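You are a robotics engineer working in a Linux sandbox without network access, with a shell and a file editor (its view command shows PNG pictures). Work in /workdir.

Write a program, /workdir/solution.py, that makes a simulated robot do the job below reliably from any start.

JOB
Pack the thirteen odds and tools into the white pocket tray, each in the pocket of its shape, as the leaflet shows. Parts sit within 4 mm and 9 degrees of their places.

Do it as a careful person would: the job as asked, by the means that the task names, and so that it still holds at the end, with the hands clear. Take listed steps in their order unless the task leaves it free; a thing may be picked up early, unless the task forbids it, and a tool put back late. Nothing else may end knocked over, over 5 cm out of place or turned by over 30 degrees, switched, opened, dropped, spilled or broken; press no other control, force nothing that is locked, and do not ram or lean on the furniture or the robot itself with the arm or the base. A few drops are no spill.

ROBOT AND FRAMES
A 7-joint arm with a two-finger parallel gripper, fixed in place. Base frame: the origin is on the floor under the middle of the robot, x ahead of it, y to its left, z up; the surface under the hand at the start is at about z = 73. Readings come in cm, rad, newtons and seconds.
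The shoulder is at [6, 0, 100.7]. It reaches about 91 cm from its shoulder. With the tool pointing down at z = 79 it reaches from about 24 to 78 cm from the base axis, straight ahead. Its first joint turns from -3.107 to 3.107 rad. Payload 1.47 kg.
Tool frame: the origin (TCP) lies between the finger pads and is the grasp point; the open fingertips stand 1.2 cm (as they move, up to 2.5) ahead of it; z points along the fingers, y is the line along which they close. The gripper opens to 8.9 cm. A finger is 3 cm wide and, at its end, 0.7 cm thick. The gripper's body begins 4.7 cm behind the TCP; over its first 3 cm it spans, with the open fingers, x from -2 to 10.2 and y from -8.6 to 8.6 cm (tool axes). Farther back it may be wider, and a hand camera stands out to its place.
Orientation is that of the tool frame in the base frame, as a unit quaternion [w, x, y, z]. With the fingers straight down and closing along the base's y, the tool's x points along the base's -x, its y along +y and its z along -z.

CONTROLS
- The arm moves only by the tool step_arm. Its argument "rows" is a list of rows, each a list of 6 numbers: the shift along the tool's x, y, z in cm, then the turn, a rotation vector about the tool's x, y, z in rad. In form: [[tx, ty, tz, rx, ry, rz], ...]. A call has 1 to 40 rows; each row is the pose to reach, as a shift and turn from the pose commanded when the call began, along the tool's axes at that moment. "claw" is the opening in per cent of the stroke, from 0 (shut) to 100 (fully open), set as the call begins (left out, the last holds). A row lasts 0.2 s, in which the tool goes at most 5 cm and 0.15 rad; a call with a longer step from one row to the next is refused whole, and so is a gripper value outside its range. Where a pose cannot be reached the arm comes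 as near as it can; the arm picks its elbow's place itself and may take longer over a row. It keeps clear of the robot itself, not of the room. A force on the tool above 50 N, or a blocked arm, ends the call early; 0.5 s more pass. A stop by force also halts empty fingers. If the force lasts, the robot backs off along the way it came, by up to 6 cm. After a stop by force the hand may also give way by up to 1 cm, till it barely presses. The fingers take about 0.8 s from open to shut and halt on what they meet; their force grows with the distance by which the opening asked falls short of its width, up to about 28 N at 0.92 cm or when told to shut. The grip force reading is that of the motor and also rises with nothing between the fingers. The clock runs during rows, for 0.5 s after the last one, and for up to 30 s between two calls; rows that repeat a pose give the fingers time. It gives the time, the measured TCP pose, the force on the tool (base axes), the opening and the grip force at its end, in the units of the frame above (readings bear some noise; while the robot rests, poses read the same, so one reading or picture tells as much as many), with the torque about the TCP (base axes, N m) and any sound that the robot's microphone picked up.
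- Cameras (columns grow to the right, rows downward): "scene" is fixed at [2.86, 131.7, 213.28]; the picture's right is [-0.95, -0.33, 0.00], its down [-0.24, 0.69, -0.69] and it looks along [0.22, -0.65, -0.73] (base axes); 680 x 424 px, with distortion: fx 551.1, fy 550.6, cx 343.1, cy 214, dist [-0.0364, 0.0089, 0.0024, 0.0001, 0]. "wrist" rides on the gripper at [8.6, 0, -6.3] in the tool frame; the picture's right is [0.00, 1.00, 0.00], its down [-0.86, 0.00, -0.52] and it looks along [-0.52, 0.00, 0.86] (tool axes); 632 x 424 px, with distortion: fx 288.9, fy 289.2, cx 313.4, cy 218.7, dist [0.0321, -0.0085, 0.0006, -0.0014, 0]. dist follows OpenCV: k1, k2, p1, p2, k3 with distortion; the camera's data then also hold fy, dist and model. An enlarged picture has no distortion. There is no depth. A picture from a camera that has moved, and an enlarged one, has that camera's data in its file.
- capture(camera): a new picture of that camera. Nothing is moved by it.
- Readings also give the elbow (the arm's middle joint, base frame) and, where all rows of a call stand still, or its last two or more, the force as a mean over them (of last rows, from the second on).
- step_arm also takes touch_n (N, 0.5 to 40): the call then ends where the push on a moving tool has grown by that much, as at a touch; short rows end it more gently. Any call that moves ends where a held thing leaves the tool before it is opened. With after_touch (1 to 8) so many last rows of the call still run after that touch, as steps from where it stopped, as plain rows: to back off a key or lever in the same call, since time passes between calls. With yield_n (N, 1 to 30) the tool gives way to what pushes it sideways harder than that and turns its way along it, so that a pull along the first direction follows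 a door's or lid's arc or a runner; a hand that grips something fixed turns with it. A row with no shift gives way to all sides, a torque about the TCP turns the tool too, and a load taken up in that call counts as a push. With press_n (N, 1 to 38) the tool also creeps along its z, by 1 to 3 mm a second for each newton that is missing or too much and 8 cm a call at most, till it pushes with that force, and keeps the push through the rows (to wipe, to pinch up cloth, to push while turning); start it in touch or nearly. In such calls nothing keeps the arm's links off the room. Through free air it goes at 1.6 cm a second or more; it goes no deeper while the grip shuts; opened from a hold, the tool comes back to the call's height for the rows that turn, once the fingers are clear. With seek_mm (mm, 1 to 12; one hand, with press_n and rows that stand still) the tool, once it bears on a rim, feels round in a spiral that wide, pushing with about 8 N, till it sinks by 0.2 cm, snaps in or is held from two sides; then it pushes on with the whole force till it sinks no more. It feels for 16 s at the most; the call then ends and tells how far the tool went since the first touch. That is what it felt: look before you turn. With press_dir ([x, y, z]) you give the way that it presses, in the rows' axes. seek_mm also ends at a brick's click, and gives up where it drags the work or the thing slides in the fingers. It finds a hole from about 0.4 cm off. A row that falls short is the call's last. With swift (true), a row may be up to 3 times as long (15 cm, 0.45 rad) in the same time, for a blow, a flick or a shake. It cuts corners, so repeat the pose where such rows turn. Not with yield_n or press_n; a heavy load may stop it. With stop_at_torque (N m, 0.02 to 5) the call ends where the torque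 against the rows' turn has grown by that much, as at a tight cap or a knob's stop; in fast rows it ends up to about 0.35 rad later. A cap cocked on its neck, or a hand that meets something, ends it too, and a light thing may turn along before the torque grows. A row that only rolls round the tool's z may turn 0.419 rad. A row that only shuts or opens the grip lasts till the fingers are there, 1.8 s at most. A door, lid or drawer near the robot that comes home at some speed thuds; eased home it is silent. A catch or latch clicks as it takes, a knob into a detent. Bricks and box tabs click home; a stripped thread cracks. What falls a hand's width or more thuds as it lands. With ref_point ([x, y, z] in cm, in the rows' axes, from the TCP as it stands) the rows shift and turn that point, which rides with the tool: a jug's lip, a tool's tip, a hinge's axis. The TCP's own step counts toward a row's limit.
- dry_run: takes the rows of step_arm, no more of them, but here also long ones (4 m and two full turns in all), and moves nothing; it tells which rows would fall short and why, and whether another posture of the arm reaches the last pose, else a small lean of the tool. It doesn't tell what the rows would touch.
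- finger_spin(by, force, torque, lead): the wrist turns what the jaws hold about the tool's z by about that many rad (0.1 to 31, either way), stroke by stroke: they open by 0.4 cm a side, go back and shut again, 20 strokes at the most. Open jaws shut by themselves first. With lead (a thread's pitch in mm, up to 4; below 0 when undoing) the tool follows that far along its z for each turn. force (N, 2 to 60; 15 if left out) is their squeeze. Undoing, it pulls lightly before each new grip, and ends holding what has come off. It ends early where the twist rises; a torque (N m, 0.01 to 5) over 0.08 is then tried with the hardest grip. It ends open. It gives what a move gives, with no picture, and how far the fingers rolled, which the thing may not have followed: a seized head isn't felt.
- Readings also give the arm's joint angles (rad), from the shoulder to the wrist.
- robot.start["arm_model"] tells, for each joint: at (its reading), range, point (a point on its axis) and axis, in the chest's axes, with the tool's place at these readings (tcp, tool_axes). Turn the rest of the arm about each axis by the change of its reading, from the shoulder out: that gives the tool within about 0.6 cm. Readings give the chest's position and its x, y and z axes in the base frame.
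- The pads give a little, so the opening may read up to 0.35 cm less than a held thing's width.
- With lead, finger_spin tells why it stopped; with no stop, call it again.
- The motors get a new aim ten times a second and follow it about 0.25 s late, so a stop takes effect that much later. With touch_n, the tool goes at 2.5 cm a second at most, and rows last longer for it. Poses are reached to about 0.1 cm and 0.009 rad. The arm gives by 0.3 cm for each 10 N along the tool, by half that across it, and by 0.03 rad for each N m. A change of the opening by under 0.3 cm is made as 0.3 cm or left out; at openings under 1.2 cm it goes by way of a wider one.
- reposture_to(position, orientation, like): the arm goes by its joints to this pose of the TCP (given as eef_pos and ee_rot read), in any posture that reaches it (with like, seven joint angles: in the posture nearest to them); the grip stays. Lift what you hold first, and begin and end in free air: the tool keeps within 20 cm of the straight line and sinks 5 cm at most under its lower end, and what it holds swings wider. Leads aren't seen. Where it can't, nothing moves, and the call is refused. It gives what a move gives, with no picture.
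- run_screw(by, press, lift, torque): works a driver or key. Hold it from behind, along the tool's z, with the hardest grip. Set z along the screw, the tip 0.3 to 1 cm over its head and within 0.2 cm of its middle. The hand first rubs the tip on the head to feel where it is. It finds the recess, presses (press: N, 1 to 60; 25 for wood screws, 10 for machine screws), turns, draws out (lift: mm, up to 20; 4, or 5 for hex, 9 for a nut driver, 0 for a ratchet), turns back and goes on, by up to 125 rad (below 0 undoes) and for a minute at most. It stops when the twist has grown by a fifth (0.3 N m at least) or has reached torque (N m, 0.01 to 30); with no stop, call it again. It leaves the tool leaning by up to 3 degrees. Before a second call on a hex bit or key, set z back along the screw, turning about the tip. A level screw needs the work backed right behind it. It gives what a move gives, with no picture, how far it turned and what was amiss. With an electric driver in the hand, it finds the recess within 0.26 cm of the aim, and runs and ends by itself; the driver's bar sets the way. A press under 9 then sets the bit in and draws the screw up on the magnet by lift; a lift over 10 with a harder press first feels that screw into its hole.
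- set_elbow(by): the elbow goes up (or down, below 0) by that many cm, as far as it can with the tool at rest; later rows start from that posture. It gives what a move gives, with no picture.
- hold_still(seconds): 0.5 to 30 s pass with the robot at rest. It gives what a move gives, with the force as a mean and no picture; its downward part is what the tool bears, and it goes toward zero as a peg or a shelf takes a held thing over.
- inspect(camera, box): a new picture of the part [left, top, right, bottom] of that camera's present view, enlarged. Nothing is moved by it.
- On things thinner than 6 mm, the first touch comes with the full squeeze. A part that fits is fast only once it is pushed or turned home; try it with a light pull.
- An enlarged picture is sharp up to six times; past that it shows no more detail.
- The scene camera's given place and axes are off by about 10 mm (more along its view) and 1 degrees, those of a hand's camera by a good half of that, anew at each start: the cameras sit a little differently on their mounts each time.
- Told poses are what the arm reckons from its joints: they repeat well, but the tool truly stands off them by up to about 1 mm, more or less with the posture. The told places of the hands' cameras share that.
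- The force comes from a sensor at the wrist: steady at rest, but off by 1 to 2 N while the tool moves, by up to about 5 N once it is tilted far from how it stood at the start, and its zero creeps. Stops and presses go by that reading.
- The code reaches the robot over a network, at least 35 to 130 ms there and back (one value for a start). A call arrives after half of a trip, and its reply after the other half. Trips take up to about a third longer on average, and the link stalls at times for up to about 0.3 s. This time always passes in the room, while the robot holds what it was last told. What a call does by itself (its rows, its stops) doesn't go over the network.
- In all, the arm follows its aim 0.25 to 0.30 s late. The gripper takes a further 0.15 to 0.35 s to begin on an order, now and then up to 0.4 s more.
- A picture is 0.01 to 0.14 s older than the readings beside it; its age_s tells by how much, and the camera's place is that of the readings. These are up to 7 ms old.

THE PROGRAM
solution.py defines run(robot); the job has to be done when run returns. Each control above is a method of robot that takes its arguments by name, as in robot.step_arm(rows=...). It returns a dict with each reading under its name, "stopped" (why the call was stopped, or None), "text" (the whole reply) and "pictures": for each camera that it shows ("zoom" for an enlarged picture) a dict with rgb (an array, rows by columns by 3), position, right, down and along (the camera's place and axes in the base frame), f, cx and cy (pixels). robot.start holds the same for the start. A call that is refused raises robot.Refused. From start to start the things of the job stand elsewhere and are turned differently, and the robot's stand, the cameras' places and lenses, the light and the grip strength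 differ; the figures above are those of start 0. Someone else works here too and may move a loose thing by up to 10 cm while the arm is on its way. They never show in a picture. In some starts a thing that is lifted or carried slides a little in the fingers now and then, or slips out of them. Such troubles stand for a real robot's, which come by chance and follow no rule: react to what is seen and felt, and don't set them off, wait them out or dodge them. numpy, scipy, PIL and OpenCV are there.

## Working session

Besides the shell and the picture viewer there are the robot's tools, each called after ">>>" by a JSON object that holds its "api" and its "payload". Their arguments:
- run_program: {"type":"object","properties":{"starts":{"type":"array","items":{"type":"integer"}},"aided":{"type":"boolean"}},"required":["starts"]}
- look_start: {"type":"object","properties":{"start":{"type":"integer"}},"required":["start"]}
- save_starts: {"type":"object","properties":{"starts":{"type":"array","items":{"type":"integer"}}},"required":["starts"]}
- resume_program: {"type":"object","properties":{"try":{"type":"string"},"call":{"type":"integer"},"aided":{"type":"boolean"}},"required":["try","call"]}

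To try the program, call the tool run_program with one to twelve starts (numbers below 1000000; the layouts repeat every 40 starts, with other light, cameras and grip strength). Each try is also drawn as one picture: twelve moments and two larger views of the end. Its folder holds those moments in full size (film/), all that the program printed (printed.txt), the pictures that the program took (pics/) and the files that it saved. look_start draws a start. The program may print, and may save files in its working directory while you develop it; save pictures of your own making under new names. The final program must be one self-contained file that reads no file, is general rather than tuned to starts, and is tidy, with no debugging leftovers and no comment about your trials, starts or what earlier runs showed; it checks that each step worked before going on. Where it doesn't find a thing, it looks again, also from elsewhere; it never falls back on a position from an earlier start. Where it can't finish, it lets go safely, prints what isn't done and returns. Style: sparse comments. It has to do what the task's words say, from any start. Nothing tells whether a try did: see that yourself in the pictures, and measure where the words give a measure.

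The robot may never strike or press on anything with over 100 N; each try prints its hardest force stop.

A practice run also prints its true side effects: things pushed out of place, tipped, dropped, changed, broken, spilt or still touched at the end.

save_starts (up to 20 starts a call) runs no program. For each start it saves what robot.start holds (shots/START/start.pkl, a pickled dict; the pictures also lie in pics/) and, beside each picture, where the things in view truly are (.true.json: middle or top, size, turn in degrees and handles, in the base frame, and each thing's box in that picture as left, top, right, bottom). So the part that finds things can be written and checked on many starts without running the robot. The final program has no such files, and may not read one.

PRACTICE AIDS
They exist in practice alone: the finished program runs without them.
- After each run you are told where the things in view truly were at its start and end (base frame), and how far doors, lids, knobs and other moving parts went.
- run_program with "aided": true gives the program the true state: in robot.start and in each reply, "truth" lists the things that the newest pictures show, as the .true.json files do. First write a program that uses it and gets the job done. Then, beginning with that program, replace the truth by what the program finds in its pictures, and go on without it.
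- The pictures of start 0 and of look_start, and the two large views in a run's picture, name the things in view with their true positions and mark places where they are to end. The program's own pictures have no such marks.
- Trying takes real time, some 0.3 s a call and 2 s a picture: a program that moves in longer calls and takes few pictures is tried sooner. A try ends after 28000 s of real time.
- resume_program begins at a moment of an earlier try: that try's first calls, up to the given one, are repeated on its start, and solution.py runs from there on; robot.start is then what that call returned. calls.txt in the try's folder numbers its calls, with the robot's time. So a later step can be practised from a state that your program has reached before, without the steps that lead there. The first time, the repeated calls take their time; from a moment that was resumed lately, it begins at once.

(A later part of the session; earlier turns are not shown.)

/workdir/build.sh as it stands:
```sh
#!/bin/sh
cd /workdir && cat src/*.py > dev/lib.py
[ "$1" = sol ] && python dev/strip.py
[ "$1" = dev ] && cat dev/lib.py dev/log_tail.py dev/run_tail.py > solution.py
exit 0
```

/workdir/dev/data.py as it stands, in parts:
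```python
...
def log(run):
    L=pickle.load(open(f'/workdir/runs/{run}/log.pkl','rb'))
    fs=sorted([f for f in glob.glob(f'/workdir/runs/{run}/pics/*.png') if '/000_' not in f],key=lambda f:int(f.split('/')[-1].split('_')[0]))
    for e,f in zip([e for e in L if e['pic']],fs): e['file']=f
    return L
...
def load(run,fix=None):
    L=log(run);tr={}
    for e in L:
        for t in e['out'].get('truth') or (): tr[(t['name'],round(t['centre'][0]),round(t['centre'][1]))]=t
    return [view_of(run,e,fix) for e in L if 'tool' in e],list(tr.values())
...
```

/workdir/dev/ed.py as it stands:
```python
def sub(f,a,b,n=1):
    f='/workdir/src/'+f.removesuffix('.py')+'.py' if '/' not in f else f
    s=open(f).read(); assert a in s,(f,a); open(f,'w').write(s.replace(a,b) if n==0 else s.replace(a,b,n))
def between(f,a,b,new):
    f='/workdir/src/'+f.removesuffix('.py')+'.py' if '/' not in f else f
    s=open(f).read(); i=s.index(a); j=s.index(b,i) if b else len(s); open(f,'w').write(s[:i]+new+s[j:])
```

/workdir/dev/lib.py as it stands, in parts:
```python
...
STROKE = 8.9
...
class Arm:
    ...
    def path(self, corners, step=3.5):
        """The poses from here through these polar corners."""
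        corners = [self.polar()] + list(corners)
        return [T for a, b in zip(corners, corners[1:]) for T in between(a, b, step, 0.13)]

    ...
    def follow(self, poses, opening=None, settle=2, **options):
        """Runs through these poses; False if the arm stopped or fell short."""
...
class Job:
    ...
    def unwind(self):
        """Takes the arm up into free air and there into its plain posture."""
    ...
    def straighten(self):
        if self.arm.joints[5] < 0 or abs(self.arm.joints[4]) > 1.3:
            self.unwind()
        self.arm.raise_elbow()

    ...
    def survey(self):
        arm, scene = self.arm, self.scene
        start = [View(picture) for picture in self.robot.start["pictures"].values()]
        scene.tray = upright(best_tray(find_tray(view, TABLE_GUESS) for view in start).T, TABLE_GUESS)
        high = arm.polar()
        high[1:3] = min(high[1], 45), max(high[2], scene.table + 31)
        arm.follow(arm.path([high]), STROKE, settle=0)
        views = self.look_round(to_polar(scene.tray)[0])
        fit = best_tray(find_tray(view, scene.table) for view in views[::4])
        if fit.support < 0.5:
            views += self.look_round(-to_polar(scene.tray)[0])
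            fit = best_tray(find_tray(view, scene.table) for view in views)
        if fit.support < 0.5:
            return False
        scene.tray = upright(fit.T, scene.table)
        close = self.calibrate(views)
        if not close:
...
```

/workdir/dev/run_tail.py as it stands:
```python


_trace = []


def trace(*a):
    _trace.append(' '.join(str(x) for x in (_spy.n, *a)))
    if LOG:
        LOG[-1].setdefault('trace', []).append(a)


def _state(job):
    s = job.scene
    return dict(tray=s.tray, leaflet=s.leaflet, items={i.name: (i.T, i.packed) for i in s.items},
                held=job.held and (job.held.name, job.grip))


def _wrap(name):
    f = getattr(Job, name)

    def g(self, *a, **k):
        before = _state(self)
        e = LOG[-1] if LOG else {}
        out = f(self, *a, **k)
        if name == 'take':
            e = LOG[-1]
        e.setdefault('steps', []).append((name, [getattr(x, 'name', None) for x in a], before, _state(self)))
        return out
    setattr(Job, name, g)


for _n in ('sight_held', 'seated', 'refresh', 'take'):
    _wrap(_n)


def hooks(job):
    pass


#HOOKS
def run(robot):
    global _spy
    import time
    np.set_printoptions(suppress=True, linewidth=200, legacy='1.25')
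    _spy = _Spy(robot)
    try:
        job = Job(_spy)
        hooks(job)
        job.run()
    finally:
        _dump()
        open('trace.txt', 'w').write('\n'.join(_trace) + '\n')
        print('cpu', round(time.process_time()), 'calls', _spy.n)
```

```bash
cd /workdir && python - <<'EOF'
import sys; sys.path.insert(0,'dev')
from data import *
import os
R=[]
for f in sorted(glob.glob('runs/0[34]*/log.pkl')):
    L=pickle.load(open(f,'rb'))
    E=[(e['out']['elbow'][2],e['n'],e['out']['elbow'],e['out']['joint angles']) for e in L if 'elbow' in e['out']]
    if not E or L[0]['call']!='step_arm': continue
    R.append((min(E)[0],f[5:-8],min(E)[1],min(E)[2],'first',E[0][2],E[0][3],'after set_elbow',E[2][2]))
R.sort()
for r in R[:14]: print(*r)
print(len(R),np.percentile([r[0] for r in R],[10,25,50,75]))
S=[]
for f in glob.glob('shots/*/start.pkl'):
    s=pickle.load(open(f,'rb')); S.append((s['elbow'][2],f.split('/')[1],s['elbow'],s['eef_pos'],s['joint angles']))
S.sort()
for s in S[:12]: print(*s)
print(len(S))
EOF
```

```text
91.49 047_start157 9 [-3.7, 26.6, 91.49] first [11.88, 24.02, 117.29] [1.513, 1.061, -2.103, 2.014, 0.874, 1.763, 2.428] after set_elbow [-5.2, 27.4, 97.19]
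97.71 040_start72 83 [-2.11, 28.51, 97.71] first [12.01, -16.6, 124.69] [1.656, -0.707, -1.052, 2.054, -0.602, 1.501, -2.365] after set_elbow [-2.09, -10.59, 127.31]
99.5 038_start150 176 [34.78, 7.49, 99.5] first [15.08, 16.7, 123.6] [-1.822, -0.764, 1.07, 2.042, 0.653, 1.539, 2.217] after set_elbow [-8.09, -1.5, 126.91]
100.79 038_start141 487 [12.41, 29.1, 100.79] first [6.29, -4.61, 130.1] [1.632, -0.332, 0.002, 2.098, 0.0, 1.375, -1.508] after set_elbow [-2.09, -10.09, 127.5]
101.2 047_start117 351 [8.79, 29.59, 101.2] first [7.31, 1.7, 130.4] [0.881, -0.106, 0.007, 1.948, 0.0, 1.299, -2.253] after set_elbow [-6.41, -6.23, 127.01]
103.0 041_start103 580 [30.49, 16.7, 103.0] first [5.58, -2.28, 130.39] [0.841, -0.237, -0.241, 2.068, -0.058, 1.304, -2.519] after set_elbow [-6.68, -3.68, 127.29]
103.49 041_start64 65 [35.59, 0.7, 103.49] first [3.39, -11.81, 127.9] [1.145, -0.565, -0.496, 2.164, -0.258, 1.489, -2.403] after set_elbow [-5.19, -6.69, 127.49]
103.68 041_start102 250 [31.08, 15.71, 103.68] first [7.1, -1.9, 130.4] [-0.993, -0.103, -0.024, 1.873, -0.003, 1.37, 2.124] after set_elbow [-6.61, 3.31, 127.49]
104.0 048_start317 283 [10.5, 29.21, 104.0] first [5.4, -1.19, 130.4] [1.084, -0.223, -0.009, 2.053, -0.002, 1.311, -2.066] after set_elbow [-5.5, -7.02, 127.3]
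104.28 042_start107 146 [33.79, 9.88, 104.28] first [6.31, -11.31, 128.21] [1.297, -0.513, -0.686, 2.192, -0.325, 1.368, -2.398] after set_elbow [-3.8, -8.59, 127.5]
104.81 048_start117 285 [12.79, 28.7, 104.81] first [7.31, 1.7, 130.4] [0.881, -0.105, 0.007, 1.95, 0.0, 1.299, -2.253] after set_elbow [-6.31, -6.23, 127.11]
105.21 043_start115 568 [35.3, 2.28, 105.21] first [13.39, 18.69, 122.59] [-1.719, -0.817, 1.066, 2.042, 0.691, 1.571, 2.318] after set_elbow [-7.22, 2.0, 127.29]
105.5 048_start197 278 [29.61, 17.4, 105.5] first [7.6, 1.6, 130.4] [0.49, -0.103, 0.136, 1.944, 0.016, 1.299, -2.519] after set_elbow [-7.41, -5.09, 126.8]
105.61 033_start117 265 [15.21, 27.9, 105.61] first [7.31, 1.7, 130.4] [0.881, -0.106, 0.007, 1.948, 0.0, 1.299, -2.253] after set_elbow [-6.31, -6.23, 127.11]
62 [103.509 105.735 108.055 109.958]
116.23 28 [10.89, 24.91, 116.23] [46.27, 1.91, 97.02] [1.567, 1.086, -1.986, 2.178, 0.942, 1.597, 2.414]
121.0 5 [12.6, 20.71, 121.0] [46.02, -4.99, 101.73] [-1.662, -0.89, 1.094, 2.094, 0.761, 1.564, 2.358]
121.1 3 [13.41, 20.38, 121.1] [45.74, -7.39, 98.87] [-1.698, -0.878, 1.14, 2.161, 0.778, 1.48, 2.3]
122.42 19 [12.59, 19.29, 122.42] [45.76, -7.04, 102.26] [-1.67, -0.824, 1.087, 2.087, 0.709, 1.532, 2.349]
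122.78 18 [11.7, 19.09, 122.78] [46.0, -5.42, 103.94] [-1.627, -0.805, 1.065, 2.047, 0.682, 1.564, 2.405]
123.6 36 [11.21, -18.29, 123.6] [45.8, 6.72, 99.2] [1.595, -0.754, -1.124, 2.169, -0.675, 1.401, -2.402]
123.61 17 [13.0, 17.7, 123.61] [45.52, -8.5, 106.87] [-1.707, -0.77, 1.037, 1.967, 0.641, 1.62, 2.354]
126.01 22 [11.69, -14.6, 126.01] [46.52, 9.83, 98.0] [1.632, -0.604, -1.173, 2.164, -0.576, 1.29, -2.428]
126.6 29 [2.6, -14.3, 126.6] [38.18, 8.85, 105.96] [1.124, -0.651, -0.623, 2.224, -0.363, 1.478, -2.501]
126.61 33 [11.59, -13.49, 126.61] [43.32, 15.1, 103.02] [1.655, -0.588, -1.009, 2.1, -0.497, 1.403, -2.321]
127.29 4 [3.7, -13.22, 127.29] [39.44, 9.49, 107.93] [1.161, -0.597, -0.644, 2.129, -0.342, 1.513, -2.517]
127.41 20 [3.51, -12.79, 127.41] [36.81, 13.34, 107.4] [1.166, -0.597, -0.55, 2.18, -0.302, 1.492, -2.419]
40
```

```bash
cd /workdir && python - <<'EOF'
import sys; sys.path.insert(0,'dev')
from data import *
n=0;m=0
for f in sorted(glob.glob('runs/0[34]*/log.pkl')):
    L=pickle.load(open(f,'rb'))
    J=[(e['n'],e['out']['joint angles']) for e in L if e['call']=='set_elbow']
    b=[j for j in J if abs(j[1][2])>1.5]
    n+=len(J); m+=len(b)
    if b: print(f,b[:2],len(b))
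print(n,m)
from ed import *
sub('f_job','''        if self.arm.joints[5] < 0 or abs(self.arm.joints[4]) > 1.3:
            self.unwind()''','''        joints = self.arm.joints
        if abs(joints[2]) > 1.5 or abs(joints[4]) > 1.3 or joints[5] < 0:
            self.unwind()''')
sub('f_job','''        arm.follow(arm.path([high]), STROKE, settle=0)
''','''        arm.follow(arm.path([high]), STROKE, settle=0)
        self.straighten()
''')
EOF
./build.sh dev
```

```text
runs/033_start118/log.pkl [(175, [2.416, 0.178, -2.519, 2.608, 0.171, 0.688, 1.306]), (204, [2.243, 0.108, -2.548, 2.552, 0.101, 0.682, 1.161])] 9
runs/038_start141/log.pkl [(339, [-2.037, -0.431, 2.772, 1.986, 1.056, 1.176, -2.325]), (358, [-0.843, -0.038, 2.218, 2.286, 0.045, 0.838, -1.276])] 10
runs/038_start150/log.pkl [(1255, [3.049, -0.45, -2.431, 1.988, -0.599, 0.74, -0.532]), (1359, [2.808, -0.52, -2.548, 2.047, 1.105, 0.85, -2.297])] 2
runs/040_start74/log.pkl [(293, [2.08, 0.229, -2.384, 2.627, 0.297, 0.707, 1.183]), (317, [2.016, 0.147, -2.505, 2.58, 0.117, 0.679, 1.14])] 3
runs/041_start102/log.pkl [(570, [2.484, -0.635, -2.862, 1.751, -0.88, 1.635, 2.618]), (599, [1.939, -0.061, -2.187, 2.405, -0.073, 0.705, 2.166])] 3
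runs/042_start118/log.pkl [(147, [1.901, -0.522, -2.726, 1.66, -0.155, 1.408, 0.607]), (178, [1.963, 0.251, -2.197, 2.62, 0.319, 0.698, -0.513])] 6
runs/044_start302/log.pkl [(254, [1.59, 0.264, -2.07, 2.63, 0.037, 0.538, 1.072]), (278, [2.082, -0.276, -2.227, 2.222, -0.309, 0.764, 0.066])] 6
runs/047_start157/log.pkl [(3, [2.07, 1.829, -2.473, 2.438, 1.595, 2.1, -0.967])] 1
1302 40
```

>>> {"api": "run_program", "payload": {"starts": [157,28,5,36], "aided": true}}

```text
start 157: the program ran to its end; ended at 523 s after 396 calls; force stops 0; side effects: none; picture: runs/049_start157/film.png
truly, at the start (base frame, cm): white pocket tray middle [40.9, 41.1, 74.1], turned -48.0 degrees; green screwdriver middle [25.0, 73.3, 74.2], turned 59.0 degrees; short red brush middle [67.5, 28.5, 73.9], turned -128.0 degrees; blue marker middle [29.6, 65.2, 74.0], turned 71.0 degrees; porcelain fuse holder middle [53.9, 5.4, 74.2], turned -31.0 degrees; orange timer middle [42.7, 11.8, 74.5], turned -145.0 degrees; round black buzzer middle [57.4, 23.5, 74.0], turned -51.0 degrees; white phone charger middle [-0.4, 53.8, 74.4], turned -180.0 degrees; yellow transformer middle [63.3, 6.2, 74.8], turned -168.0 degrees; dark red scent bottle middle [12.0, 41.4, 76.4], turned -157.0 degrees; teal block battery middle [41.5, 70.3, 75.4], turned 100.0 degrees; tall blue capacitor middle [19.1, 41.4, 75.1], turned -40.0 degrees; tall blue capacitor middle [73.6, 21.4, 75.1], turned -143.0 degrees; round silver motor middle [30.5, 24.7, 75.6], turned 76.0 degrees
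truly, at the end (base frame, cm): white pocket tray middle [40.9, 41.1, 74.1], turned -48.0 degrees; green screwdriver middle [30.8, 39.9, 75.1], turned -48.0 degrees; short red brush middle [42.8, 33.3, 75.3], turned -48.0 degrees; blue marker middle [32.9, 43.9, 75.3], turned -48.0 degrees; porcelain fuse holder middle [41.3, 28.5, 75.2], turned -48.0 degrees; orange timer middle [34.6, 49.9, 75.6], turned -138.0 degrees; round black buzzer middle [39.5, 44.6, 75.2], turned -53.0 degrees; white phone charger middle [44.5, 38.9, 75.4], turned -48.0 degrees; yellow transformer middle [49.4, 33.7, 75.7], turned 132.0 degrees; dark red scent bottle middle [39.0, 54.3, 77.0], turned 132.0 degrees; teal block battery middle [42.9, 50.0, 76.0], turned 42.0 degrees; tall blue capacitor middle [46.5, 46.2, 75.7], turned -48.0 degrees; tall blue capacitor middle [49.9, 42.2, 75.7], turned -46.0 degrees; round silver motor middle [53.9, 37.9, 76.2], turned 73.0 degrees; leaflet middle [67.8, 58.5, 86.3], turned -43.0 degrees
cpu 41 calls 396

start 28: the program ran to its end; ended at 505 s after 404 calls; force stops 0; side effects: none; picture: runs/049_start28/film.png
truly, at the start (base frame, cm): white pocket tray middle [44.7, 26.4, 74.1], turned -45.0 degrees; short red brush middle [59.1, 35.5, 73.9], turned -52.0 degrees; blue marker middle [41.9, 62.4, 74.0], turned -74.0 degrees; porcelain fuse holder middle [35.7, 9.2, 74.2], turned 125.0 degrees; orange timer middle [68.8, 20.9, 74.5], turned 130.0 degrees; round black buzzer middle [58.2, -6.7, 74.0], turned -42.0 degrees; white phone charger middle [20.2, 36.1, 74.4], turned -2.0 degrees; yellow transformer middle [50.4, -1.1, 74.8], turned -144.0 degrees; dark red scent bottle middle [20.9, 25.3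, 76.4], turned -14.0 degrees; teal block battery middle [14.8, 41.2, 75.4], turned 9.0 degrees; tall blue capacitor middle [63.0, -2.4, 75.1], turned 139.0 degrees; round silver motor middle [6.9, 41.3, 75.6], turned 69.0 degrees
truly, at the end (base frame, cm): white pocket tray middle [44.7, 26.4, 74.1], turned -45.0 degrees; green screwdriver middle [34.8, 24.8, 75.1], turned -44.0 degrees; short red brush middle [46.9, 18.7, 75.3], turned -45.0 degrees; blue marker middle [36.5, 28.8, 75.3], turned -44.0 degrees; porcelain fuse holder middle [45.8, 13.9, 75.2], turned 135.0 degrees; orange timer middle [37.9, 35.0, 75.6], turned 135.0 degrees; round black buzzer middle [43.2, 29.8, 75.2], turned -41.0 degrees; white phone charger middle [48.4, 24.5, 75.4], turned -45.0 degrees; yellow transformer middle [53.6, 19.4, 75.7], turned 136.0 degrees; dark red scent bottle middle [42.2, 39.5, 77.0], turned -45.0 degrees; teal block battery middle [46.2, 35.5, 76.0], turned 45.0 degrees; tall blue capacitor middle [53.6, 28.1, 75.7], turned -45.0 degrees; tall blue capacitor middle [49.9, 31.8, 75.7], turned 134.0 degrees; round silver motor middle [58.0, 23.8, 76.2], turned 69.0 degrees; leaflet middle [69.4, 46.8, 86.3], turned -42.0 degrees
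cpu 42 calls 404

start 5: the program ran to its end; ended at 560 s after 421 calls; force stops 0; side effects: none; picture: runs/049_start5/film.png
truly, at the start (base frame, cm): white pocket tray middle [52.1, 26.1, 74.1], turned -48.0 degrees; green screwdriver middle [19.1, 46.2, 74.2], turned -139.0 degrees; short red brush middle [73.3, -8.6, 73.9], turned 55.0 degrees; blue marker middle [21.9, 35.7, 74.0], turned 120.0 degrees; porcelain fuse holder middle [71.2, -2.6, 74.2], turned -139.0 degrees; orange timer middle [68.5, 11.6, 74.5], turned 78.0 degrees; round black buzzer middle [84.1, 16.9, 74.0], turned 144.0 degrees; white phone charger middle [35.1, 44.7, 74.4], turned 78.0 degrees; yellow transformer middle [57.9, 0.7, 74.8], turned 55.0 degrees; dark red scent bottle middle [43.7, 48.2, 76.4], turned -48.0 degrees; teal block battery middle [34.7, 56.3, 75.4], turned -140.0 degrees; tall blue capacitor middle [88.7, 6.6, 75.1], turned 179.0 degrees; round silver motor middle [39.4, 12.2, 75.6], turned -66.0 degrees
truly, at the end (base frame, cm): white pocket tray middle [52.1, 26.1, 74.1], turned -48.0 degrees; green screwdriver middle [42.0, 25.2, 75.1], turned -47.0 degrees; short red brush middle [53.8, 18.4, 75.3], turned -48.0 degrees; blue marker middle [44.0, 28.9, 75.3], turned -48.0 degrees; porcelain fuse holder middle [52.5, 13.6, 75.2], turned -48.0 degrees; orange timer middle [45.7, 34.9, 75.6], turned 72.0 degrees; round black buzzer middle [50.7, 29.5, 75.2], turned 141.0 degrees; white phone charger middle [55.7, 24.0, 75.4], turned -48.0 degrees; yellow transformer middle [60.5, 18.6, 75.7], turned 132.0 degrees; dark red scent bottle middle [50.2, 39.3, 77.0], turned -48.0 degrees; teal block battery middle [54.2,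 34.9, 76.0], turned 42.0 degrees; tall blue capacitor middle [61.1, 27.2, 75.7], turned 130.0 degrees; tall blue capacitor middle [57.5, 31.1, 75.7], turned 129.0 degrees; round silver motor middle [65.2, 22.8, 76.2], turned -69.0 degrees; leaflet middle [85.4, 40.8, 86.3], turned -50.0 degrees; stub aerial middle [13.8, 52.0, 76.5], turned -45.0 degrees
cpu 41 calls 421

start 36: the program ran to its end; ended at 528 s after 395 calls; force stops 0; side effects: none; picture: runs/049_start36/film.png
truly, at the start (base frame, cm): white pocket tray middle [54.1, 24.4, 74.1], turned -45.0 degrees; green screwdriver middle [21.9, 42.1, 74.2], turned -157.0 degrees; short red brush middle [86.7, 11.1, 73.9], turned -102.0 degrees; blue marker middle [42.1, 60.3, 74.0], turned 28.0 degrees; porcelain fuse holder middle [55.9, -4.0, 74.2], turned 158.0 degrees; orange timer middle [70.1, -5.1, 74.5], turned 159.0 degrees; round black buzzer middle [80.2, 23.8, 74.0], turned 166.0 degrees; white phone charger middle [45.4, 10.6, 74.4], turned 109.0 degrees; yellow transformer middle [75.5, 7.6, 74.8], turned 100.0 degrees; dark red scent bottle middle [30.5, 24.2, 76.4], turned 109.0 degrees; teal block battery middle [34.1, 35.0, 75.4], turned -164.0 degrees; tall blue capacitor middle [72.6, 31.7, 75.1], turned -71.0 degrees; tall blue capacitor middle [63.2, 5.8, 75.1], turned -49.0 degrees; round silver motor middle [45.0, 51.2, 75.6], turned -45.0 degrees
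truly, at the end (base frame, cm): white pocket tray middle [54.1, 24.4, 74.1], turned -45.0 degrees; green screwdriver middle [44.0, 22.8, 75.1], turned -45.0 degrees; short red brush middle [56.3, 16.6, 75.3], turned -45.0 degrees; blue marker middle [46.0, 26.9, 75.3], turned -45.0 degrees; porcelain fuse holder middle [55.0, 11.8, 75.2], turned 135.0 degrees; orange timer middle [47.3, 32.9, 75.6], turned 166.0 degrees; round black buzzer middle [52.6, 27.8, 75.2], turned 166.0 degrees; white phone charger middle [57.9, 22.5, 75.4], turned -45.0 degrees; yellow transformer middle [62.8, 17.3, 75.7], turned 135.0 degrees; dark red scent bottle middle [51.6, 37.5, 77.0], turned 135.0 degrees; teal block battery middle [55.7, 33.4, 76.0], turned 45.0 degrees; tall blue capacitor middle [59.4, 29.7, 75.7], turned -44.0 degrees; tall blue capacitor middle [63.0, 25.9, 75.7], turned -47.0 degrees; round silver motor middle [67.3, 21.8, 76.2], turned -41.0 degrees; leaflet middle [76.4, 51.6, 86.3], turned -44.0 degrees
cpu 39 calls 395
```

```bash
cd /workdir && python dev/judge.py 049; grep -H -E "repost| short " runs/049*/trace.txt | cut -c1-160; python - <<'EOF'
import sys; sys.path.insert(0,'dev')
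from data import *
for f in sorted(glob.glob('runs/049*/log.pkl')):
    L=pickle.load(open(f,'rb'))
    print(f,min((e['out']['elbow'][2],e['n']) for e in L if 'elbow' in e['out']))
EOF
./build.sh sol; cp -r src /tmp/src_v11; cp solution.py dev/sol_050.py; diff dev/sol_045.py solution.py; grep -c "trace" solution.py; awk '{if(length($0)>m)m=length($0)}END{print m}' solution.py; python -c "import ast;ast.parse(open('solution.py').read())"
```

```text
049_start5 ALL IN (0.20) order ok {'slipped': 1, 'slid': 1, 'lowered': 16, 'short': 1} cpu 41 calls 421
049_start28 ['marker 0.1cm 1deg tilt 6'] order ok {'slid': 1, 'lowered': 16, 'reposture': 1} cpu 42 calls 404
049_start36 ALL IN (0.17) order ok {'slid': 3, 'lowered': 16} cpu 39 calls 395
049_start157 ALL IN (0.20) order ok {'lowered': 13, 'reposture': 1} cpu 41 calls 396
runs/049_start157/trace.txt:4 repostured [ 0.05 -0.27  0.    1.99 -0.    1.42  0.  ] 
runs/049_start28/trace.txt:4 repostured [ 0.05 -0.27 -0.    2.    0.    1.41  0.  ] 
runs/049_start5/trace.txt:171 short stopped in row 7: the held thing left the tool; the commande [-0.03 -0.01  0.06] [-0.    0.01 -0.  ]
runs/049_start157/log.pkl (107.3, 284)
runs/049_start28/log.pkl (110.8, 87)
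runs/049_start36/log.pkl (101.92, 63)
runs/049_start5/log.pkl (106.49, 328)
2160 lines; longest 122
937a938
> CAMERA = pose((8.6, 0, -6.3), (0, -CAMERA_PITCH, 0)) @ pose(turn=(0, 0, PI / 2))
1413c1414
<                  if (not turn or part.turns == 1) and (not lean or part.kind == "block")]
---
>                  if (not turn or part.turns == 1) and (not lean or part.kind == "block" and not home)]
1454a1456,1457
>             if more < np.inf and home:
>                 more += self.sight_cost(item, move)
1465a1469,1477
>     def sight_cost(self, item, move):
>         """What it costs if little of the tray shows to the hand's camera while the part hangs over its pocket."""
>         T = shifted(move.target, (item.part.depth + 0.5) * UP)
>         camera, points = T @ move.hand @ CAMERA, apply(self.tray, TRAY.points)
>         local = apply(inv(camera), points)
>         points = points[(np.abs(local[:, :2]) < local[:, 2:] * (1.05, 0.7)).all(1)]
>         shown = (~hidden(camera[:3, 3], points, self.things(item) + [(item.part, T)])).sum()
>         return np.inf if shown < 75 else 0.05 * max(0, 110 - shown)
> 
1576c1588,1589
<         if self.arm.joints[5] < 0 or abs(self.arm.joints[4]) > 1.3:
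---
>         joints = self.arm.joints
>         if abs(joints[2]) > 1.5 or abs(joints[4]) > 1.3 or joints[5] < 0:
1626a1640
>         self.straighten()
1966c1980
<         goal = scene.target(move) @ inv(self.grip)
---
>         goal, unseen = scene.target(move) @ inv(self.grip), 0
1975c1989,1990
<                 if not self.regain_tray():
---
>                 unseen += 1
>                 if not self.regain_tray() or unseen > 2:
0
122
```

>>> {"api": "run_program", "payload": {"starts": [322,323,324,325,326,327,328,329,330,331]}}

```text
start 322: the program ran to its end; ended at 511 s after 392 calls; force stops 0; side effects: none; picture: runs/050_start322/film.png
truly, at the start (base frame, cm): white pocket tray middle [45.5, -16.4, 74.1], turned -90.0 degrees; green screwdriver middle [53.9, 18.2, 74.2], turned 18.0 degrees; short red brush middle [35.6, -46.0, 73.9], turned -86.0 degrees; blue marker middle [36.4, 21.7, 74.0], turned 47.0 degrees; porcelain fuse holder middle [60.6, -36.5, 74.2], turned -115.0 degrees; orange timer middle [69.8, -52.6, 74.5], turned -72.0 degrees; round black buzzer middle [63.0, -15.6, 74.0], turned 78.0 degrees; white phone charger middle [28.2, -1.7, 74.4], turned 14.0 degrees; yellow transformer middle [45.0, -39.3, 74.8], turned 138.0 degrees; dark red scent bottle middle [32.8, 10.4, 76.4], turned -173.0 degrees; teal block battery middle [52.6, 9.1, 75.4], turned 2.0 degrees; tall blue capacitor middle [27.1, 20.2, 75.1], turned -71.0 degrees; tall blue capacitor middle [30.5, -20.7, 75.1], turned -121.0 degrees; round silver motor middle [26.6, -15.3, 75.6], turned -102.0 degrees; stub aerial middle [36.5, 32.0, 76.5], turned -90.0 degrees
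truly, at the end (base frame, cm): white pocket tray middle [45.5, -16.4, 74.1], turned -90.0 degrees; green screwdriver middle [37.3, -10.4, 75.1], turned -90.0 degrees; short red brush middle [41.6, -23.4, 75.3], turned -90.0 degrees; blue marker middle [41.7, -9.0, 75.3], turned -90.0 degrees; porcelain fuse holder middle [37.4, -26.0, 75.2], turned -90.0 degrees; orange timer middle [46.8, -5.5, 75.6], turned -4.0 degrees; round black buzzer middle [46.9, -12.9, 75.2], turned 63.0 degrees; white phone charger middle [46.7, -20.4, 75.4], turned -90.0 degrees; yellow transformer middle [46.9, -27.7, 75.7], turned -90.0 degrees; dark red scent bottle middle [53.0, -5.3, 77.0], turned -90.0 degrees; teal block battery middle [53.0, -11.2, 76.0], turned 0.0 degrees; tall blue capacitor middle [53.0, -16.3, 75.7], turned -90.0 degrees; tall blue capacitor middle [53.0, -21.5, 75.7], turned -88.0 degrees; round silver motor middle [53.0, -27.6, 76.2], turned -102.0 degrees; leaflet middle [80.1, -20.8, 86.3], turned -85.0 degrees

start 323: the program ran to its end; ended at 494 s after 392 calls; force stops 0; side effects: none; picture: runs/050_start323/film.png
truly, at the start (base frame, cm): white pocket tray middle [43.1, 26.5, 74.1], turned -49.0 degrees; green screwdriver middle [21.5, 44.3, 74.2], turned 145.0 degrees; short red brush middle [83.5, 9.9, 73.9], turned 160.0 degrees; blue marker middle [36.1, 56.7, 74.0], turned -14.0 degrees; porcelain fuse holder middle [64.7, 1.5, 74.2], turned 74.0 degrees; orange timer middle [55.9, -9.6, 74.5], turned -59.0 degrees; round black buzzer middle [72.6, 21.0, 74.0], turned -98.0 degrees; white phone charger middle [37.5, 7.2, 74.4], turned -57.0 degrees; yellow transformer middle [71.2, 12.5, 74.8], turned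 -146.0 degrees; dark red scent bottle middle [51.0, 44.3, 76.4], turned 160.0 degrees; teal block battery middle [18.5, 25.9, 75.4], turned -73.0 degrees; tall blue capacitor middle [32.6, 45.6, 75.1], turned -50.0 degrees; tall blue capacitor middle [58.5, 32.6, 75.1], turned -128.0 degrees; round silver motor middle [14.4, 29.9, 75.6], turned -125.0 degrees; leaflet middle [66.5, 52.2, 86.3], turned -38.0 degrees
truly, at the end (base frame, cm): white pocket tray middle [43.1, 26.6, 74.1], turned -49.0 degrees; green screwdriver middle [32.9, 25.7, 75.1], turned -49.0 degrees; short red brush middle [44.6, 18.7, 75.3], turned -49.0 degrees; blue marker middle [35.1, 29.5, 75.3], turned -48.0 degrees; porcelain fuse holder middle [43.3, 14.1, 75.2], turned 131.0 degrees; orange timer middle [36.9, 35.4, 75.6], turned -49.0 degrees; round black buzzer middle [41.7, 30.1, 75.2], turned -101.0 degrees; white phone charger middle [46.7, 24.4, 75.4], turned -49.0 degrees; yellow transformer middle [51.4, 19.0, 75.7], turned 131.0 degrees; dark red scent bottle middle [41.4, 39.6, 77.0], turned 131.0 degrees; teal block battery middle [45.2, 35.4, 76.0], turned 42.0 degrees; tall blue capacitor middle [48.6, 31.5, 75.7], turned -51.0 degrees; tall blue capacitor middle [52.1, 27.6, 75.7], turned 133.0 degrees; round silver motor middle [56.2, 23.1, 76.2], turned -129.0 degrees; leaflet middle [66.5, 52.2, 86.3], turned -38.0 degrees; stub aerial middle [6.7, 52.0, 76.5], turned -45.0 degrees

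start 324: the program ran to its end; ended at 567 s after 446 calls; force stops 0; side effects: none; picture: runs/050_start324/film.png
truly, at the start (base frame, cm): white pocket tray middle [52.6, 34.4, 74.1], turned -44.0 degrees; green screwdriver middle [31.9, 63.1, 74.2], turned -136.0 degrees; short red brush middle [67.5, 17.2, 73.9], turned -130.0 degrees; blue marker middle [34.0, 51.0, 74.0], turned 140.0 degrees; porcelain fuse holder middle [41.0, 20.4, 74.2], turned -5.0 degrees; orange timer middle [78.2, 17.7, 74.5], turned -17.0 degrees; round black buzzer middle [58.0, 11.2, 74.0], turned -52.0 degrees; white phone charger middle [18.1, 41.2, 74.4], turned 49.0 degrees; yellow transformer middle [67.0, 2.1, 74.8], turned -120.0 degrees; dark red scent bottle middle [60.4, 51.6, 76.4], turned -4.0 degrees; teal block battery middle [51.1, 59.1, 75.4], turned -74.0 degrees; tall blue capacitor middle [22.0, 36.1, 75.1], turned 155.0 degrees; tall blue capacitor middle [52.9, 8.2, 75.1], turned -29.0 degrees; round silver motor middle [26.5, 43.2, 75.6], turned 117.0 degrees; stub aerial middle [10.3, 62.6, 76.5], turned -45.0 degrees; radio front shell middle [18.0, 77.4, 75.2], turned -45.0 degrees
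truly, at the end (base frame, cm): white pocket tray middle [52.6, 34.4, 74.1], turned -44.0 degrees; green screwdriver middle [42.7, 32.5, 75.1], turned -43.0 degrees; short red brush middle [54.9, 26.7, 75.3], turned -43.0 degrees; blue marker middle [44.4, 36.7, 75.3], turned -43.0 degrees; porcelain fuse holder middle [53.9, 22.0, 75.2], turned 136.0 degrees; orange timer middle [45.6, 42.8, 75.6], turned -14.0 degrees; round black buzzer middle [51.0, 37.8, 75.2], turned -51.0 degrees; white phone charger middle [56.4, 32.5, 75.4], turned -44.0 degrees; yellow transformer middle [61.6, 27.6, 75.7], turned -44.0 degrees; dark red scent bottle middle [49.8, 47.3, 77.0], turned -44.0 degrees; teal block battery middle [54.0, 43.4, 76.0], turned 46.0 degrees; tall blue capacitor middle [61.6, 36.2, 75.7], turned 136.0 degrees; tall blue capacitor middle [57.8, 39.8, 75.7], turned -43.0 degrees; round silver motor middle [65.8, 32.1, 76.2], turned 118.0 degrees; leaflet middle [79.6, 54.0, 86.3], turned -48.0 degrees

start 325: the program ran to its end; ended at 513 s after 388 calls; force stops 0; side effects: none; picture: runs/050_start325/film.png
truly, at the start (base frame, cm): white pocket tray middle [52.1, 26.1, 74.1], turned -48.0 degrees; green screwdriver middle [19.1, 46.2, 74.2], turned -139.0 degrees; short red brush middle [73.3, -8.6, 73.9], turned 55.0 degrees; blue marker middle [21.9, 35.7, 74.0], turned 120.0 degrees; porcelain fuse holder middle [71.2, -2.6, 74.2], turned -139.0 degrees; orange timer middle [68.5, 11.6, 74.5], turned 78.0 degrees; round black buzzer middle [84.1, 16.9, 74.0], turned 144.0 degrees; white phone charger middle [35.1, 44.7, 74.4], turned 78.0 degrees; yellow transformer middle [57.9, 0.7, 74.8], turned 55.0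 degrees; dark red scent bottle middle [43.7, 48.2, 76.4], turned -48.0 degrees; teal block battery middle [34.7, 56.3, 75.4], turned -140.0 degrees; tall blue capacitor middle [27.3, 25.8, 75.1], turned 165.0 degrees; tall blue capacitor middle [88.7, 6.6, 75.1], turned 179.0 degrees; round silver motor middle [39.4, 12.2, 75.6], turned -66.0 degrees
truly, at the end (base frame, cm): white pocket tray middle [52.1, 26.1, 74.1], turned -48.0 degrees; green screwdriver middle [41.9, 25.1, 75.1], turned -47.0 degrees; short red brush middle [53.8, 18.3, 75.3], turned -48.0 degrees; blue marker middle [44.0, 29.0, 75.3], turned -47.0 degrees; porcelain fuse holder middle [52.5, 13.6, 75.2], turned -48.0 degrees; orange timer middle [45.7, 34.9, 75.6], turned 73.0 degrees; round black buzzer middle [50.7, 29.5, 75.2], turned 141.0 degrees; white phone charger middle [55.7, 24.0, 75.4], turned -48.0 degrees; yellow transformer middle [60.5, 18.7, 75.7], turned 133.0 degrees; dark red scent bottle middle [50.3, 39.3, 77.0], turned -48.0 degrees; teal block battery middle [54.1, 34.9, 76.0], turned 42.0 degrees; tall blue capacitor middle [61.2, 27.3, 75.7], turned 131.0 degrees; tall blue capacitor middle [57.6, 31.1, 75.7], turned 130.0 degrees; round silver motor middle [65.1, 22.8, 76.2], turned -69.0 degrees; leaflet middle [85.4, 40.8, 86.3], turned -50.0 degrees; stub aerial middle [13.8, 52.0, 76.5], turned -45.0 degrees

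start 326: the program ran to its end; ended at 528 s after 389 calls; force stops 0; side effects: none; picture: runs/050_start326/film.png
truly, at the start (base frame, cm): white pocket tray middle [34.9, 38.1, 74.1], turned -48.0 degrees; green screwdriver middle [10.5, 61.8, 74.2], turned -146.0 degrees; short red brush middle [69.9, 34.5, 73.9], turned 180.0 degrees; blue marker middle [46.2, 53.9, 74.0], turned 118.0 degrees; porcelain fuse holder middle [69.3, 20.6, 74.2], turned 40.0 degrees; orange timer middle [84.2, 38.4, 74.5], turned 121.0 degrees; round black buzzer middle [49.7, 15.3, 74.0], turned -69.0 degrees; white phone charger middle [50.2, 61.9, 74.4], turned 73.0 degrees; yellow transformer middle [56.4, 41.8, 74.8], turned 152.0 degrees; dark red scent bottle middle [54.6, 54.4, 76.4], turned -23.0 degrees; teal block battery middle [15.2, 54.2, 75.4], turned 37.0 degrees; tall blue capacitor middle [33.5, 63.6, 75.1], turned 94.0 degrees; tall blue capacitor middle [63.1, 13.4, 75.1], turned -29.0 degrees; round silver motor middle [8.2, 50.7, 75.6], turned -138.0 degrees
truly, at the end (base frame, cm): white pocket tray middle [34.9, 38.1, 74.1], turned -48.0 degrees; green screwdriver middle [24.8, 37.2, 75.1], turned -49.0 degrees; short red brush middle [36.5, 30.2, 75.3], turned -48.0 degrees; blue marker middle [26.9, 41.0, 75.3], turned -48.0 degrees; porcelain fuse holder middle [35.1, 25.6, 75.2], turned 132.0 degrees; orange timer middle [28.6, 47.0, 75.6], turned 102.0 degrees; round black buzzer middle [33.5, 41.6, 75.2], turned -72.0 degrees; white phone charger middle [38.4, 36.1, 75.4], turned -49.0 degrees; yellow transformer middle [43.2, 30.5, 75.7], turned 132.0 degrees; dark red scent bottle middle [33.1, 51.3, 77.0],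 turned -48.0 degrees; teal block battery middle [36.9, 46.9, 76.0], turned 42.0 degrees; tall blue capacitor middle [43.8, 39.2, 75.7], turned 133.0 degrees; tall blue capacitor middle [40.3, 43.1, 75.7], turned -48.0 degrees; round silver motor middle [47.8, 34.8, 76.2], turned -142.0 degrees

start 327: the program ran to its end; ended at 501 s after 405 calls; force stops 0; side effects: none; picture: runs/050_start327/film.png
truly, at the start (base frame, cm): white pocket tray middle [53.0, 41.9, 74.1], turned 125.0 degrees; green screwdriver middle [9.2, 54.6, 74.2], turned -177.0 degrees; short red brush middle [78.1, 21.8, 73.9], turned 95.0 degrees; blue marker middle [39.8, 65.4, 74.0], turned -69.0 degrees; porcelain fuse holder middle [61.9, 9.1, 74.2], turned -142.0 degrees; orange timer middle [38.9, 22.6, 74.5], turned 34.0 degrees; round black buzzer middle [52.1, 7.3, 74.0], turned 36.0 degrees; white phone charger middle [30.6, 52.6, 74.4], turned -94.0 degrees; yellow transformer middle [50.7, 15.4, 74.8], turned 114.0 degrees; dark red scent bottle middle [30.9, 33.8, 76.4], turned 46.0 degrees; teal block battery middle [26.0, 40.8, 75.4], turned 153.0 degrees; tall blue capacitor middle [20.4, 53.0, 75.1], turned 144.0 degrees; tall blue capacitor middle [65.8, 5.9, 75.1], turned 11.0 degrees; round silver motor middle [26.3, 60.7, 75.6], turned -105.0 degrees
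truly, at the end (base frame, cm): white pocket tray middle [53.0, 41.9, 74.1], turned 125.0 degrees; green screwdriver middle [63.3, 41.7, 75.1], turned 125.0 degrees; short red brush middle [52.1, 49.9, 75.3], turned 126.0 degrees; blue marker middle [60.7, 38.0, 75.3], turned 126.0 degrees; porcelain fuse holder middle [54.3, 54.3, 75.2], turned -55.0 degrees; orange timer middle [58.3, 32.4, 75.6], turned 35.0 degrees; round black buzzer middle [54.2, 38.4, 75.2], turned 41.0 degrees; white phone charger middle [49.7, 44.5, 75.4], turned 125.0 degrees; yellow transformer middle [45.6, 50.3, 75.7], turned 125.0 degrees; dark red scent bottle middle [53.4, 28.6, 77.0], turned 125.0 degrees; teal block battery middle [50.0, 33.5, 76.0], turned -145.0 degrees; tall blue capacitor middle [44.0, 41.9, 75.7], turned 128.0 degrees; tall blue capacitor middle [47.1, 37.7, 75.7], turned -55.0 degrees; round silver motor middle [40.6, 46.8, 76.2], turned -99.0 degrees; leaflet middle [69.2, 64.0, 86.3], turned -37.0 degrees

start 328: the program ran to its end; ended at 2481 s after 1500 calls; force stops 0; side effects: none; picture: runs/050_start328/film.png
truly, at the start (base frame, cm): white pocket tray middle [43.5, 35.0, 74.1], turned -45.0 degrees; green screwdriver middle [25.0, 54.9, 74.2], turned -54.0 degrees; short red brush middle [68.4, 13.2, 73.9], turned 46.0 degrees; blue marker middle [53.9, 47.8, 74.0], turned 122.0 degrees; porcelain fuse holder middle [53.3, 9.0, 74.2], turned 168.0 degrees; orange timer middle [64.3, 36.7, 74.5], turned 30.0 degrees; round black buzzer middle [60.1, 21.7, 74.0], turned 114.0 degrees; white phone charger middle [15.4, 52.6, 74.4], turned 168.0 degrees; yellow transformer middle [75.6, 24.9, 74.8], turned -28.0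 degrees; dark red scent bottle middle [42.7, 60.5, 76.4], turned -21.0 degrees; teal block battery middle [19.3, 32.9, 75.4], turned 50.0 degrees; tall blue capacitor middle [12.2, 46.1, 75.1], turned 172.0 degrees; tall blue capacitor middle [30.9, 23.4, 75.1], turned 77.0 degrees; round silver motor middle [33.1, 60.7, 75.6], turned -52.0 degrees; stub aerial middle [3.2, 62.6, 76.5], turned -45.0 degrees; brass thumb nut middle [-7.4, 64.7, 73.7], turned -45.0 degrees
truly, at the end (base frame, cm): white pocket tray middle [45.0, 36.5, 74.1], turned -48.0 degrees; green screwdriver middle [35.2, 35.3, 75.2], turned -48.0 degrees; short red brush middle [46.7, 28.6, 75.3], turned -48.0 degrees; blue marker middle [37.0, 39.4, 75.3], turned -48.0 degrees; porcelain fuse holder middle [45.3, 24.0, 75.2], turned 132.0 degrees; orange timer middle [64.3, 36.7, 74.5], turned 30.0 degrees; round black buzzer middle [60.1, 21.7, 74.0], turned 114.0 degrees; white phone charger middle [48.6, 34.3, 75.4], turned -48.0 degrees; yellow transformer middle [53.3, 28.8, 75.7], turned -48.0 degrees; dark red scent bottle middle [43.3, 49.7, 77.0], turned -48.0 degrees; teal block battery middle [47.1, 45.3, 76.0], turned 42.0 degrees; tall blue capacitor middle [50.6, 41.4, 75.7], turned 137.0 degrees; tall blue capacitor middle [54.0, 37.5, 75.7], turned 127.0 degrees; round silver motor middle [58.1, 33.1, 76.2], turned -55.0 degrees; leaflet middle [60.2, 62.3, 86.3], turned -45.0 degrees
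Not done: timer, buzzer, motor

start 329: the program ran to its end; ended at 512 s after 386 calls; force stops 0; side effects: none; picture: runs/050_start329/film.png
truly, at the start (base frame, cm): white pocket tray middle [43.6, 35.2, 74.1], turned -51.0 degrees; green screwdriver middle [29.8, 70.2, 74.2], turned 46.0 degrees; short red brush middle [56.3, 7.2, 73.9], turned -140.0 degrees; blue marker middle [27.0, 51.9, 74.0], turned 178.0 degrees; porcelain fuse holder middle [56.5, 17.8, 74.2], turned 50.0 degrees; orange timer middle [62.1, 2.0, 74.5], turned -177.0 degrees; round black buzzer middle [65.0, 26.3, 74.0], turned -159.0 degrees; white phone charger middle [22.0, 32.9, 74.4], turned 47.0 degrees; yellow transformer middle [44.4, 11.6, 74.8], turned -61.0 degrees; dark red scent bottle middle [16.7, 59.0, 76.4], turned 78.0 degrees; teal block battery middle [38.7, 59.3, 75.4], turned -154.0 degrees; tall blue capacitor middle [34.8, 65.7, 75.1], turned 6.0 degrees; tall blue capacitor middle [38.3, 16.5, 75.1], turned 102.0 degrees; round silver motor middle [30.5, 22.0, 75.6], turned -46.0 degrees
truly, at the end (base frame, cm): white pocket tray middle [43.6, 35.2, 74.1], turned -51.0 degrees; green screwdriver middle [33.4, 34.8, 75.1], turned -51.0 degrees; short red brush middle [44.8, 27.4, 75.3], turned -51.0 degrees; blue marker middle [35.7, 38.4, 75.3], turned -51.0 degrees; porcelain fuse holder middle [43.3, 22.7, 75.2], turned 129.0 degrees; orange timer middle [37.7, 44.3, 75.6], turned -140.0 degrees; round black buzzer middle [42.4, 38.7, 75.2], turned -151.0 degrees; white phone charger middle [47.1, 33.0, 75.4], turned -51.0 degrees; yellow transformer middle [51.7, 27.3, 75.7], turned -51.0 degrees; dark red scent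 bottle middle [42.4, 48.4, 77.0], turned -51.0 degrees; teal block battery middle [46.0, 44.0, 76.0], turned 39.0 degrees; tall blue capacitor middle [52.7, 35.8, 75.7], turned -51.0 degrees; tall blue capacitor middle [49.3, 39.8, 75.7], turned 133.0 degrees; round silver motor middle [56.4, 31.3, 76.2], turned -52.0 degrees; leaflet middle [70.0, 54.6, 86.3], turned -34.0 degrees

start 330: the program ran to its end; ended at 515 s after 398 calls; force stops 0; side effects: none; picture: runs/050_start330/film.png
truly, at the start (base frame, cm): white pocket tray middle [34.3, 37.3, 74.1], turned 43.0 degrees; green screwdriver middle [15.0, 55.5, 74.2], turned 162.0 degrees; short red brush middle [57.8, 7.0, 73.9], turned -173.0 degrees; blue marker middle [23.9, 66.9, 74.0], turned 72.0 degrees; porcelain fuse holder middle [47.0, 10.0, 74.2], turned 41.0 degrees; orange timer middle [72.2, 21.7, 74.5], turned 177.0 degrees; round black buzzer middle [46.2, 23.0, 74.0], turned -122.0 degrees; white phone charger middle [7.6, 48.7, 74.4], turned -101.0 degrees; yellow transformer middle [38.7, 16.9, 74.8], turned -73.0 degrees; dark red scent bottle middle [55.2, 30.6, 76.4], turned -57.0 degrees; teal block battery middle [32.1, 57.9, 75.4], turned 177.0 degrees; tall blue capacitor middle [45.4, 58.8, 75.1], turned 83.0 degrees; tall blue capacitor middle [58.5, 22.9, 75.1], turned -58.0 degrees; round silver motor middle [26.9, 55.7, 75.6], turned -105.0 degrees
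truly, at the end (base frame, cm): white pocket tray middle [34.3, 37.3, 74.1], turned 43.0 degrees; green screwdriver middle [35.5, 27.2, 75.1], turned 43.0 degrees; short red brush middle [42.3, 39.2, 75.3], turned 43.0 degrees; blue marker middle [31.6, 29.3, 75.3], turned 43.0 degrees; porcelain fuse holder middle [46.8, 37.7, 75.2], turned 43.0 degrees; orange timer middle [25.6, 30.9, 75.6], turned -168.0 degrees; round black buzzer middle [30.9, 35.9, 75.2], turned -124.0 degrees; white phone charger middle [36.5, 40.9, 75.4], turned 43.0 degrees; yellow transformer middle [41.8, 45.8, 75.7], turned -137.0 degrees; dark red scent bottle middle [21.3, 35.1, 77.0], turned -137.0 degrees; teal block battery middle [25.6, 39.2, 76.0], turned 133.0 degrees; tall blue capacitor middle [33.1, 46.2, 75.7], turned 42.0 degrees; tall blue capacitor middle [29.4, 42.7, 75.7], turned -138.0 degrees; round silver motor middle [37.6, 50.3, 76.2], turned -108.0 degrees; leaflet middle [58.1, 68.1, 86.3], turned -43.0 degrees

start 331: the program ran to its end; ended at 609 s after 465 calls; force stops 0; side effects: none; picture: runs/050_start331/film.png
truly, at the start (base frame, cm): white pocket tray middle [47.4, 22.4, 74.1], turned -48.0 degrees; green screwdriver middle [31.9, 55.9, 74.2], turned 89.0 degrees; short red brush middle [70.9, 23.1, 73.9], turned -53.0 degrees; blue marker middle [17.4, 42.6, 74.0], turned -45.0 degrees; porcelain fuse holder middle [38.8, 6.0, 74.2], turned -50.0 degrees; orange timer middle [57.1, 0.2, 74.5], turned 129.0 degrees; round black buzzer middle [67.0, -0.1, 74.0], turned 173.0 degrees; white phone charger middle [26.3, 20.3, 74.4], turned 155.0 degrees; yellow transformer middle [74.2, 8.8, 74.8], turned -81.0 degrees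; dark red scent bottle middle [39.3, 46.1, 76.4], turned -158.0 degrees; teal block battery middle [24.7, 31.7, 75.4], turned -107.0 degrees; tall blue capacitor middle [7.4, 40.4, 75.1], turned 72.0 degrees; tall blue capacitor middle [77.5, 2.3, 75.1], turned -158.0 degrees; round silver motor middle [21.6, 26.4, 75.6], turned -122.0 degrees; stub aerial middle [6.7, 52.0, 76.5], turned -45.0 degrees
truly, at the end (base frame, cm): white pocket tray middle [47.4, 22.4, 74.1], turned -48.0 degrees; green screwdriver middle [37.3, 21.4, 75.1], turned -47.0 degrees; short red brush middle [49.3, 14.5, 75.3], turned -48.0 degrees; blue marker middle [39.5, 25.3, 75.3], turned -48.0 degrees; porcelain fuse holder middle [47.8, 9.8, 75.2], turned -48.0 degrees; orange timer middle [41.1, 31.2, 75.6], turned 132.0 degrees; round black buzzer middle [46.0, 25.8, 75.2], turned 171.0 degrees; white phone charger middle [51.0, 20.3, 75.4], turned -48.0 degrees; yellow transformer middle [55.9, 14.9, 75.7], turned -48.0 degrees; dark red scent bottle middle [45.6, 35.6, 77.0], turned -48.0 degrees; teal block battery middle [49.3, 31.3, 76.0], turned 43.0 degrees; tall blue capacitor middle [56.4, 23.4, 75.7], turned 137.0 degrees; tall blue capacitor middle [52.9, 27.3, 75.7], turned 132.0 degrees; round silver motor middle [60.4, 19.2, 76.2], turned -170.0 degrees; leaflet middle [71.6, 47.7, 86.3], turned -38.0 degrees
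```

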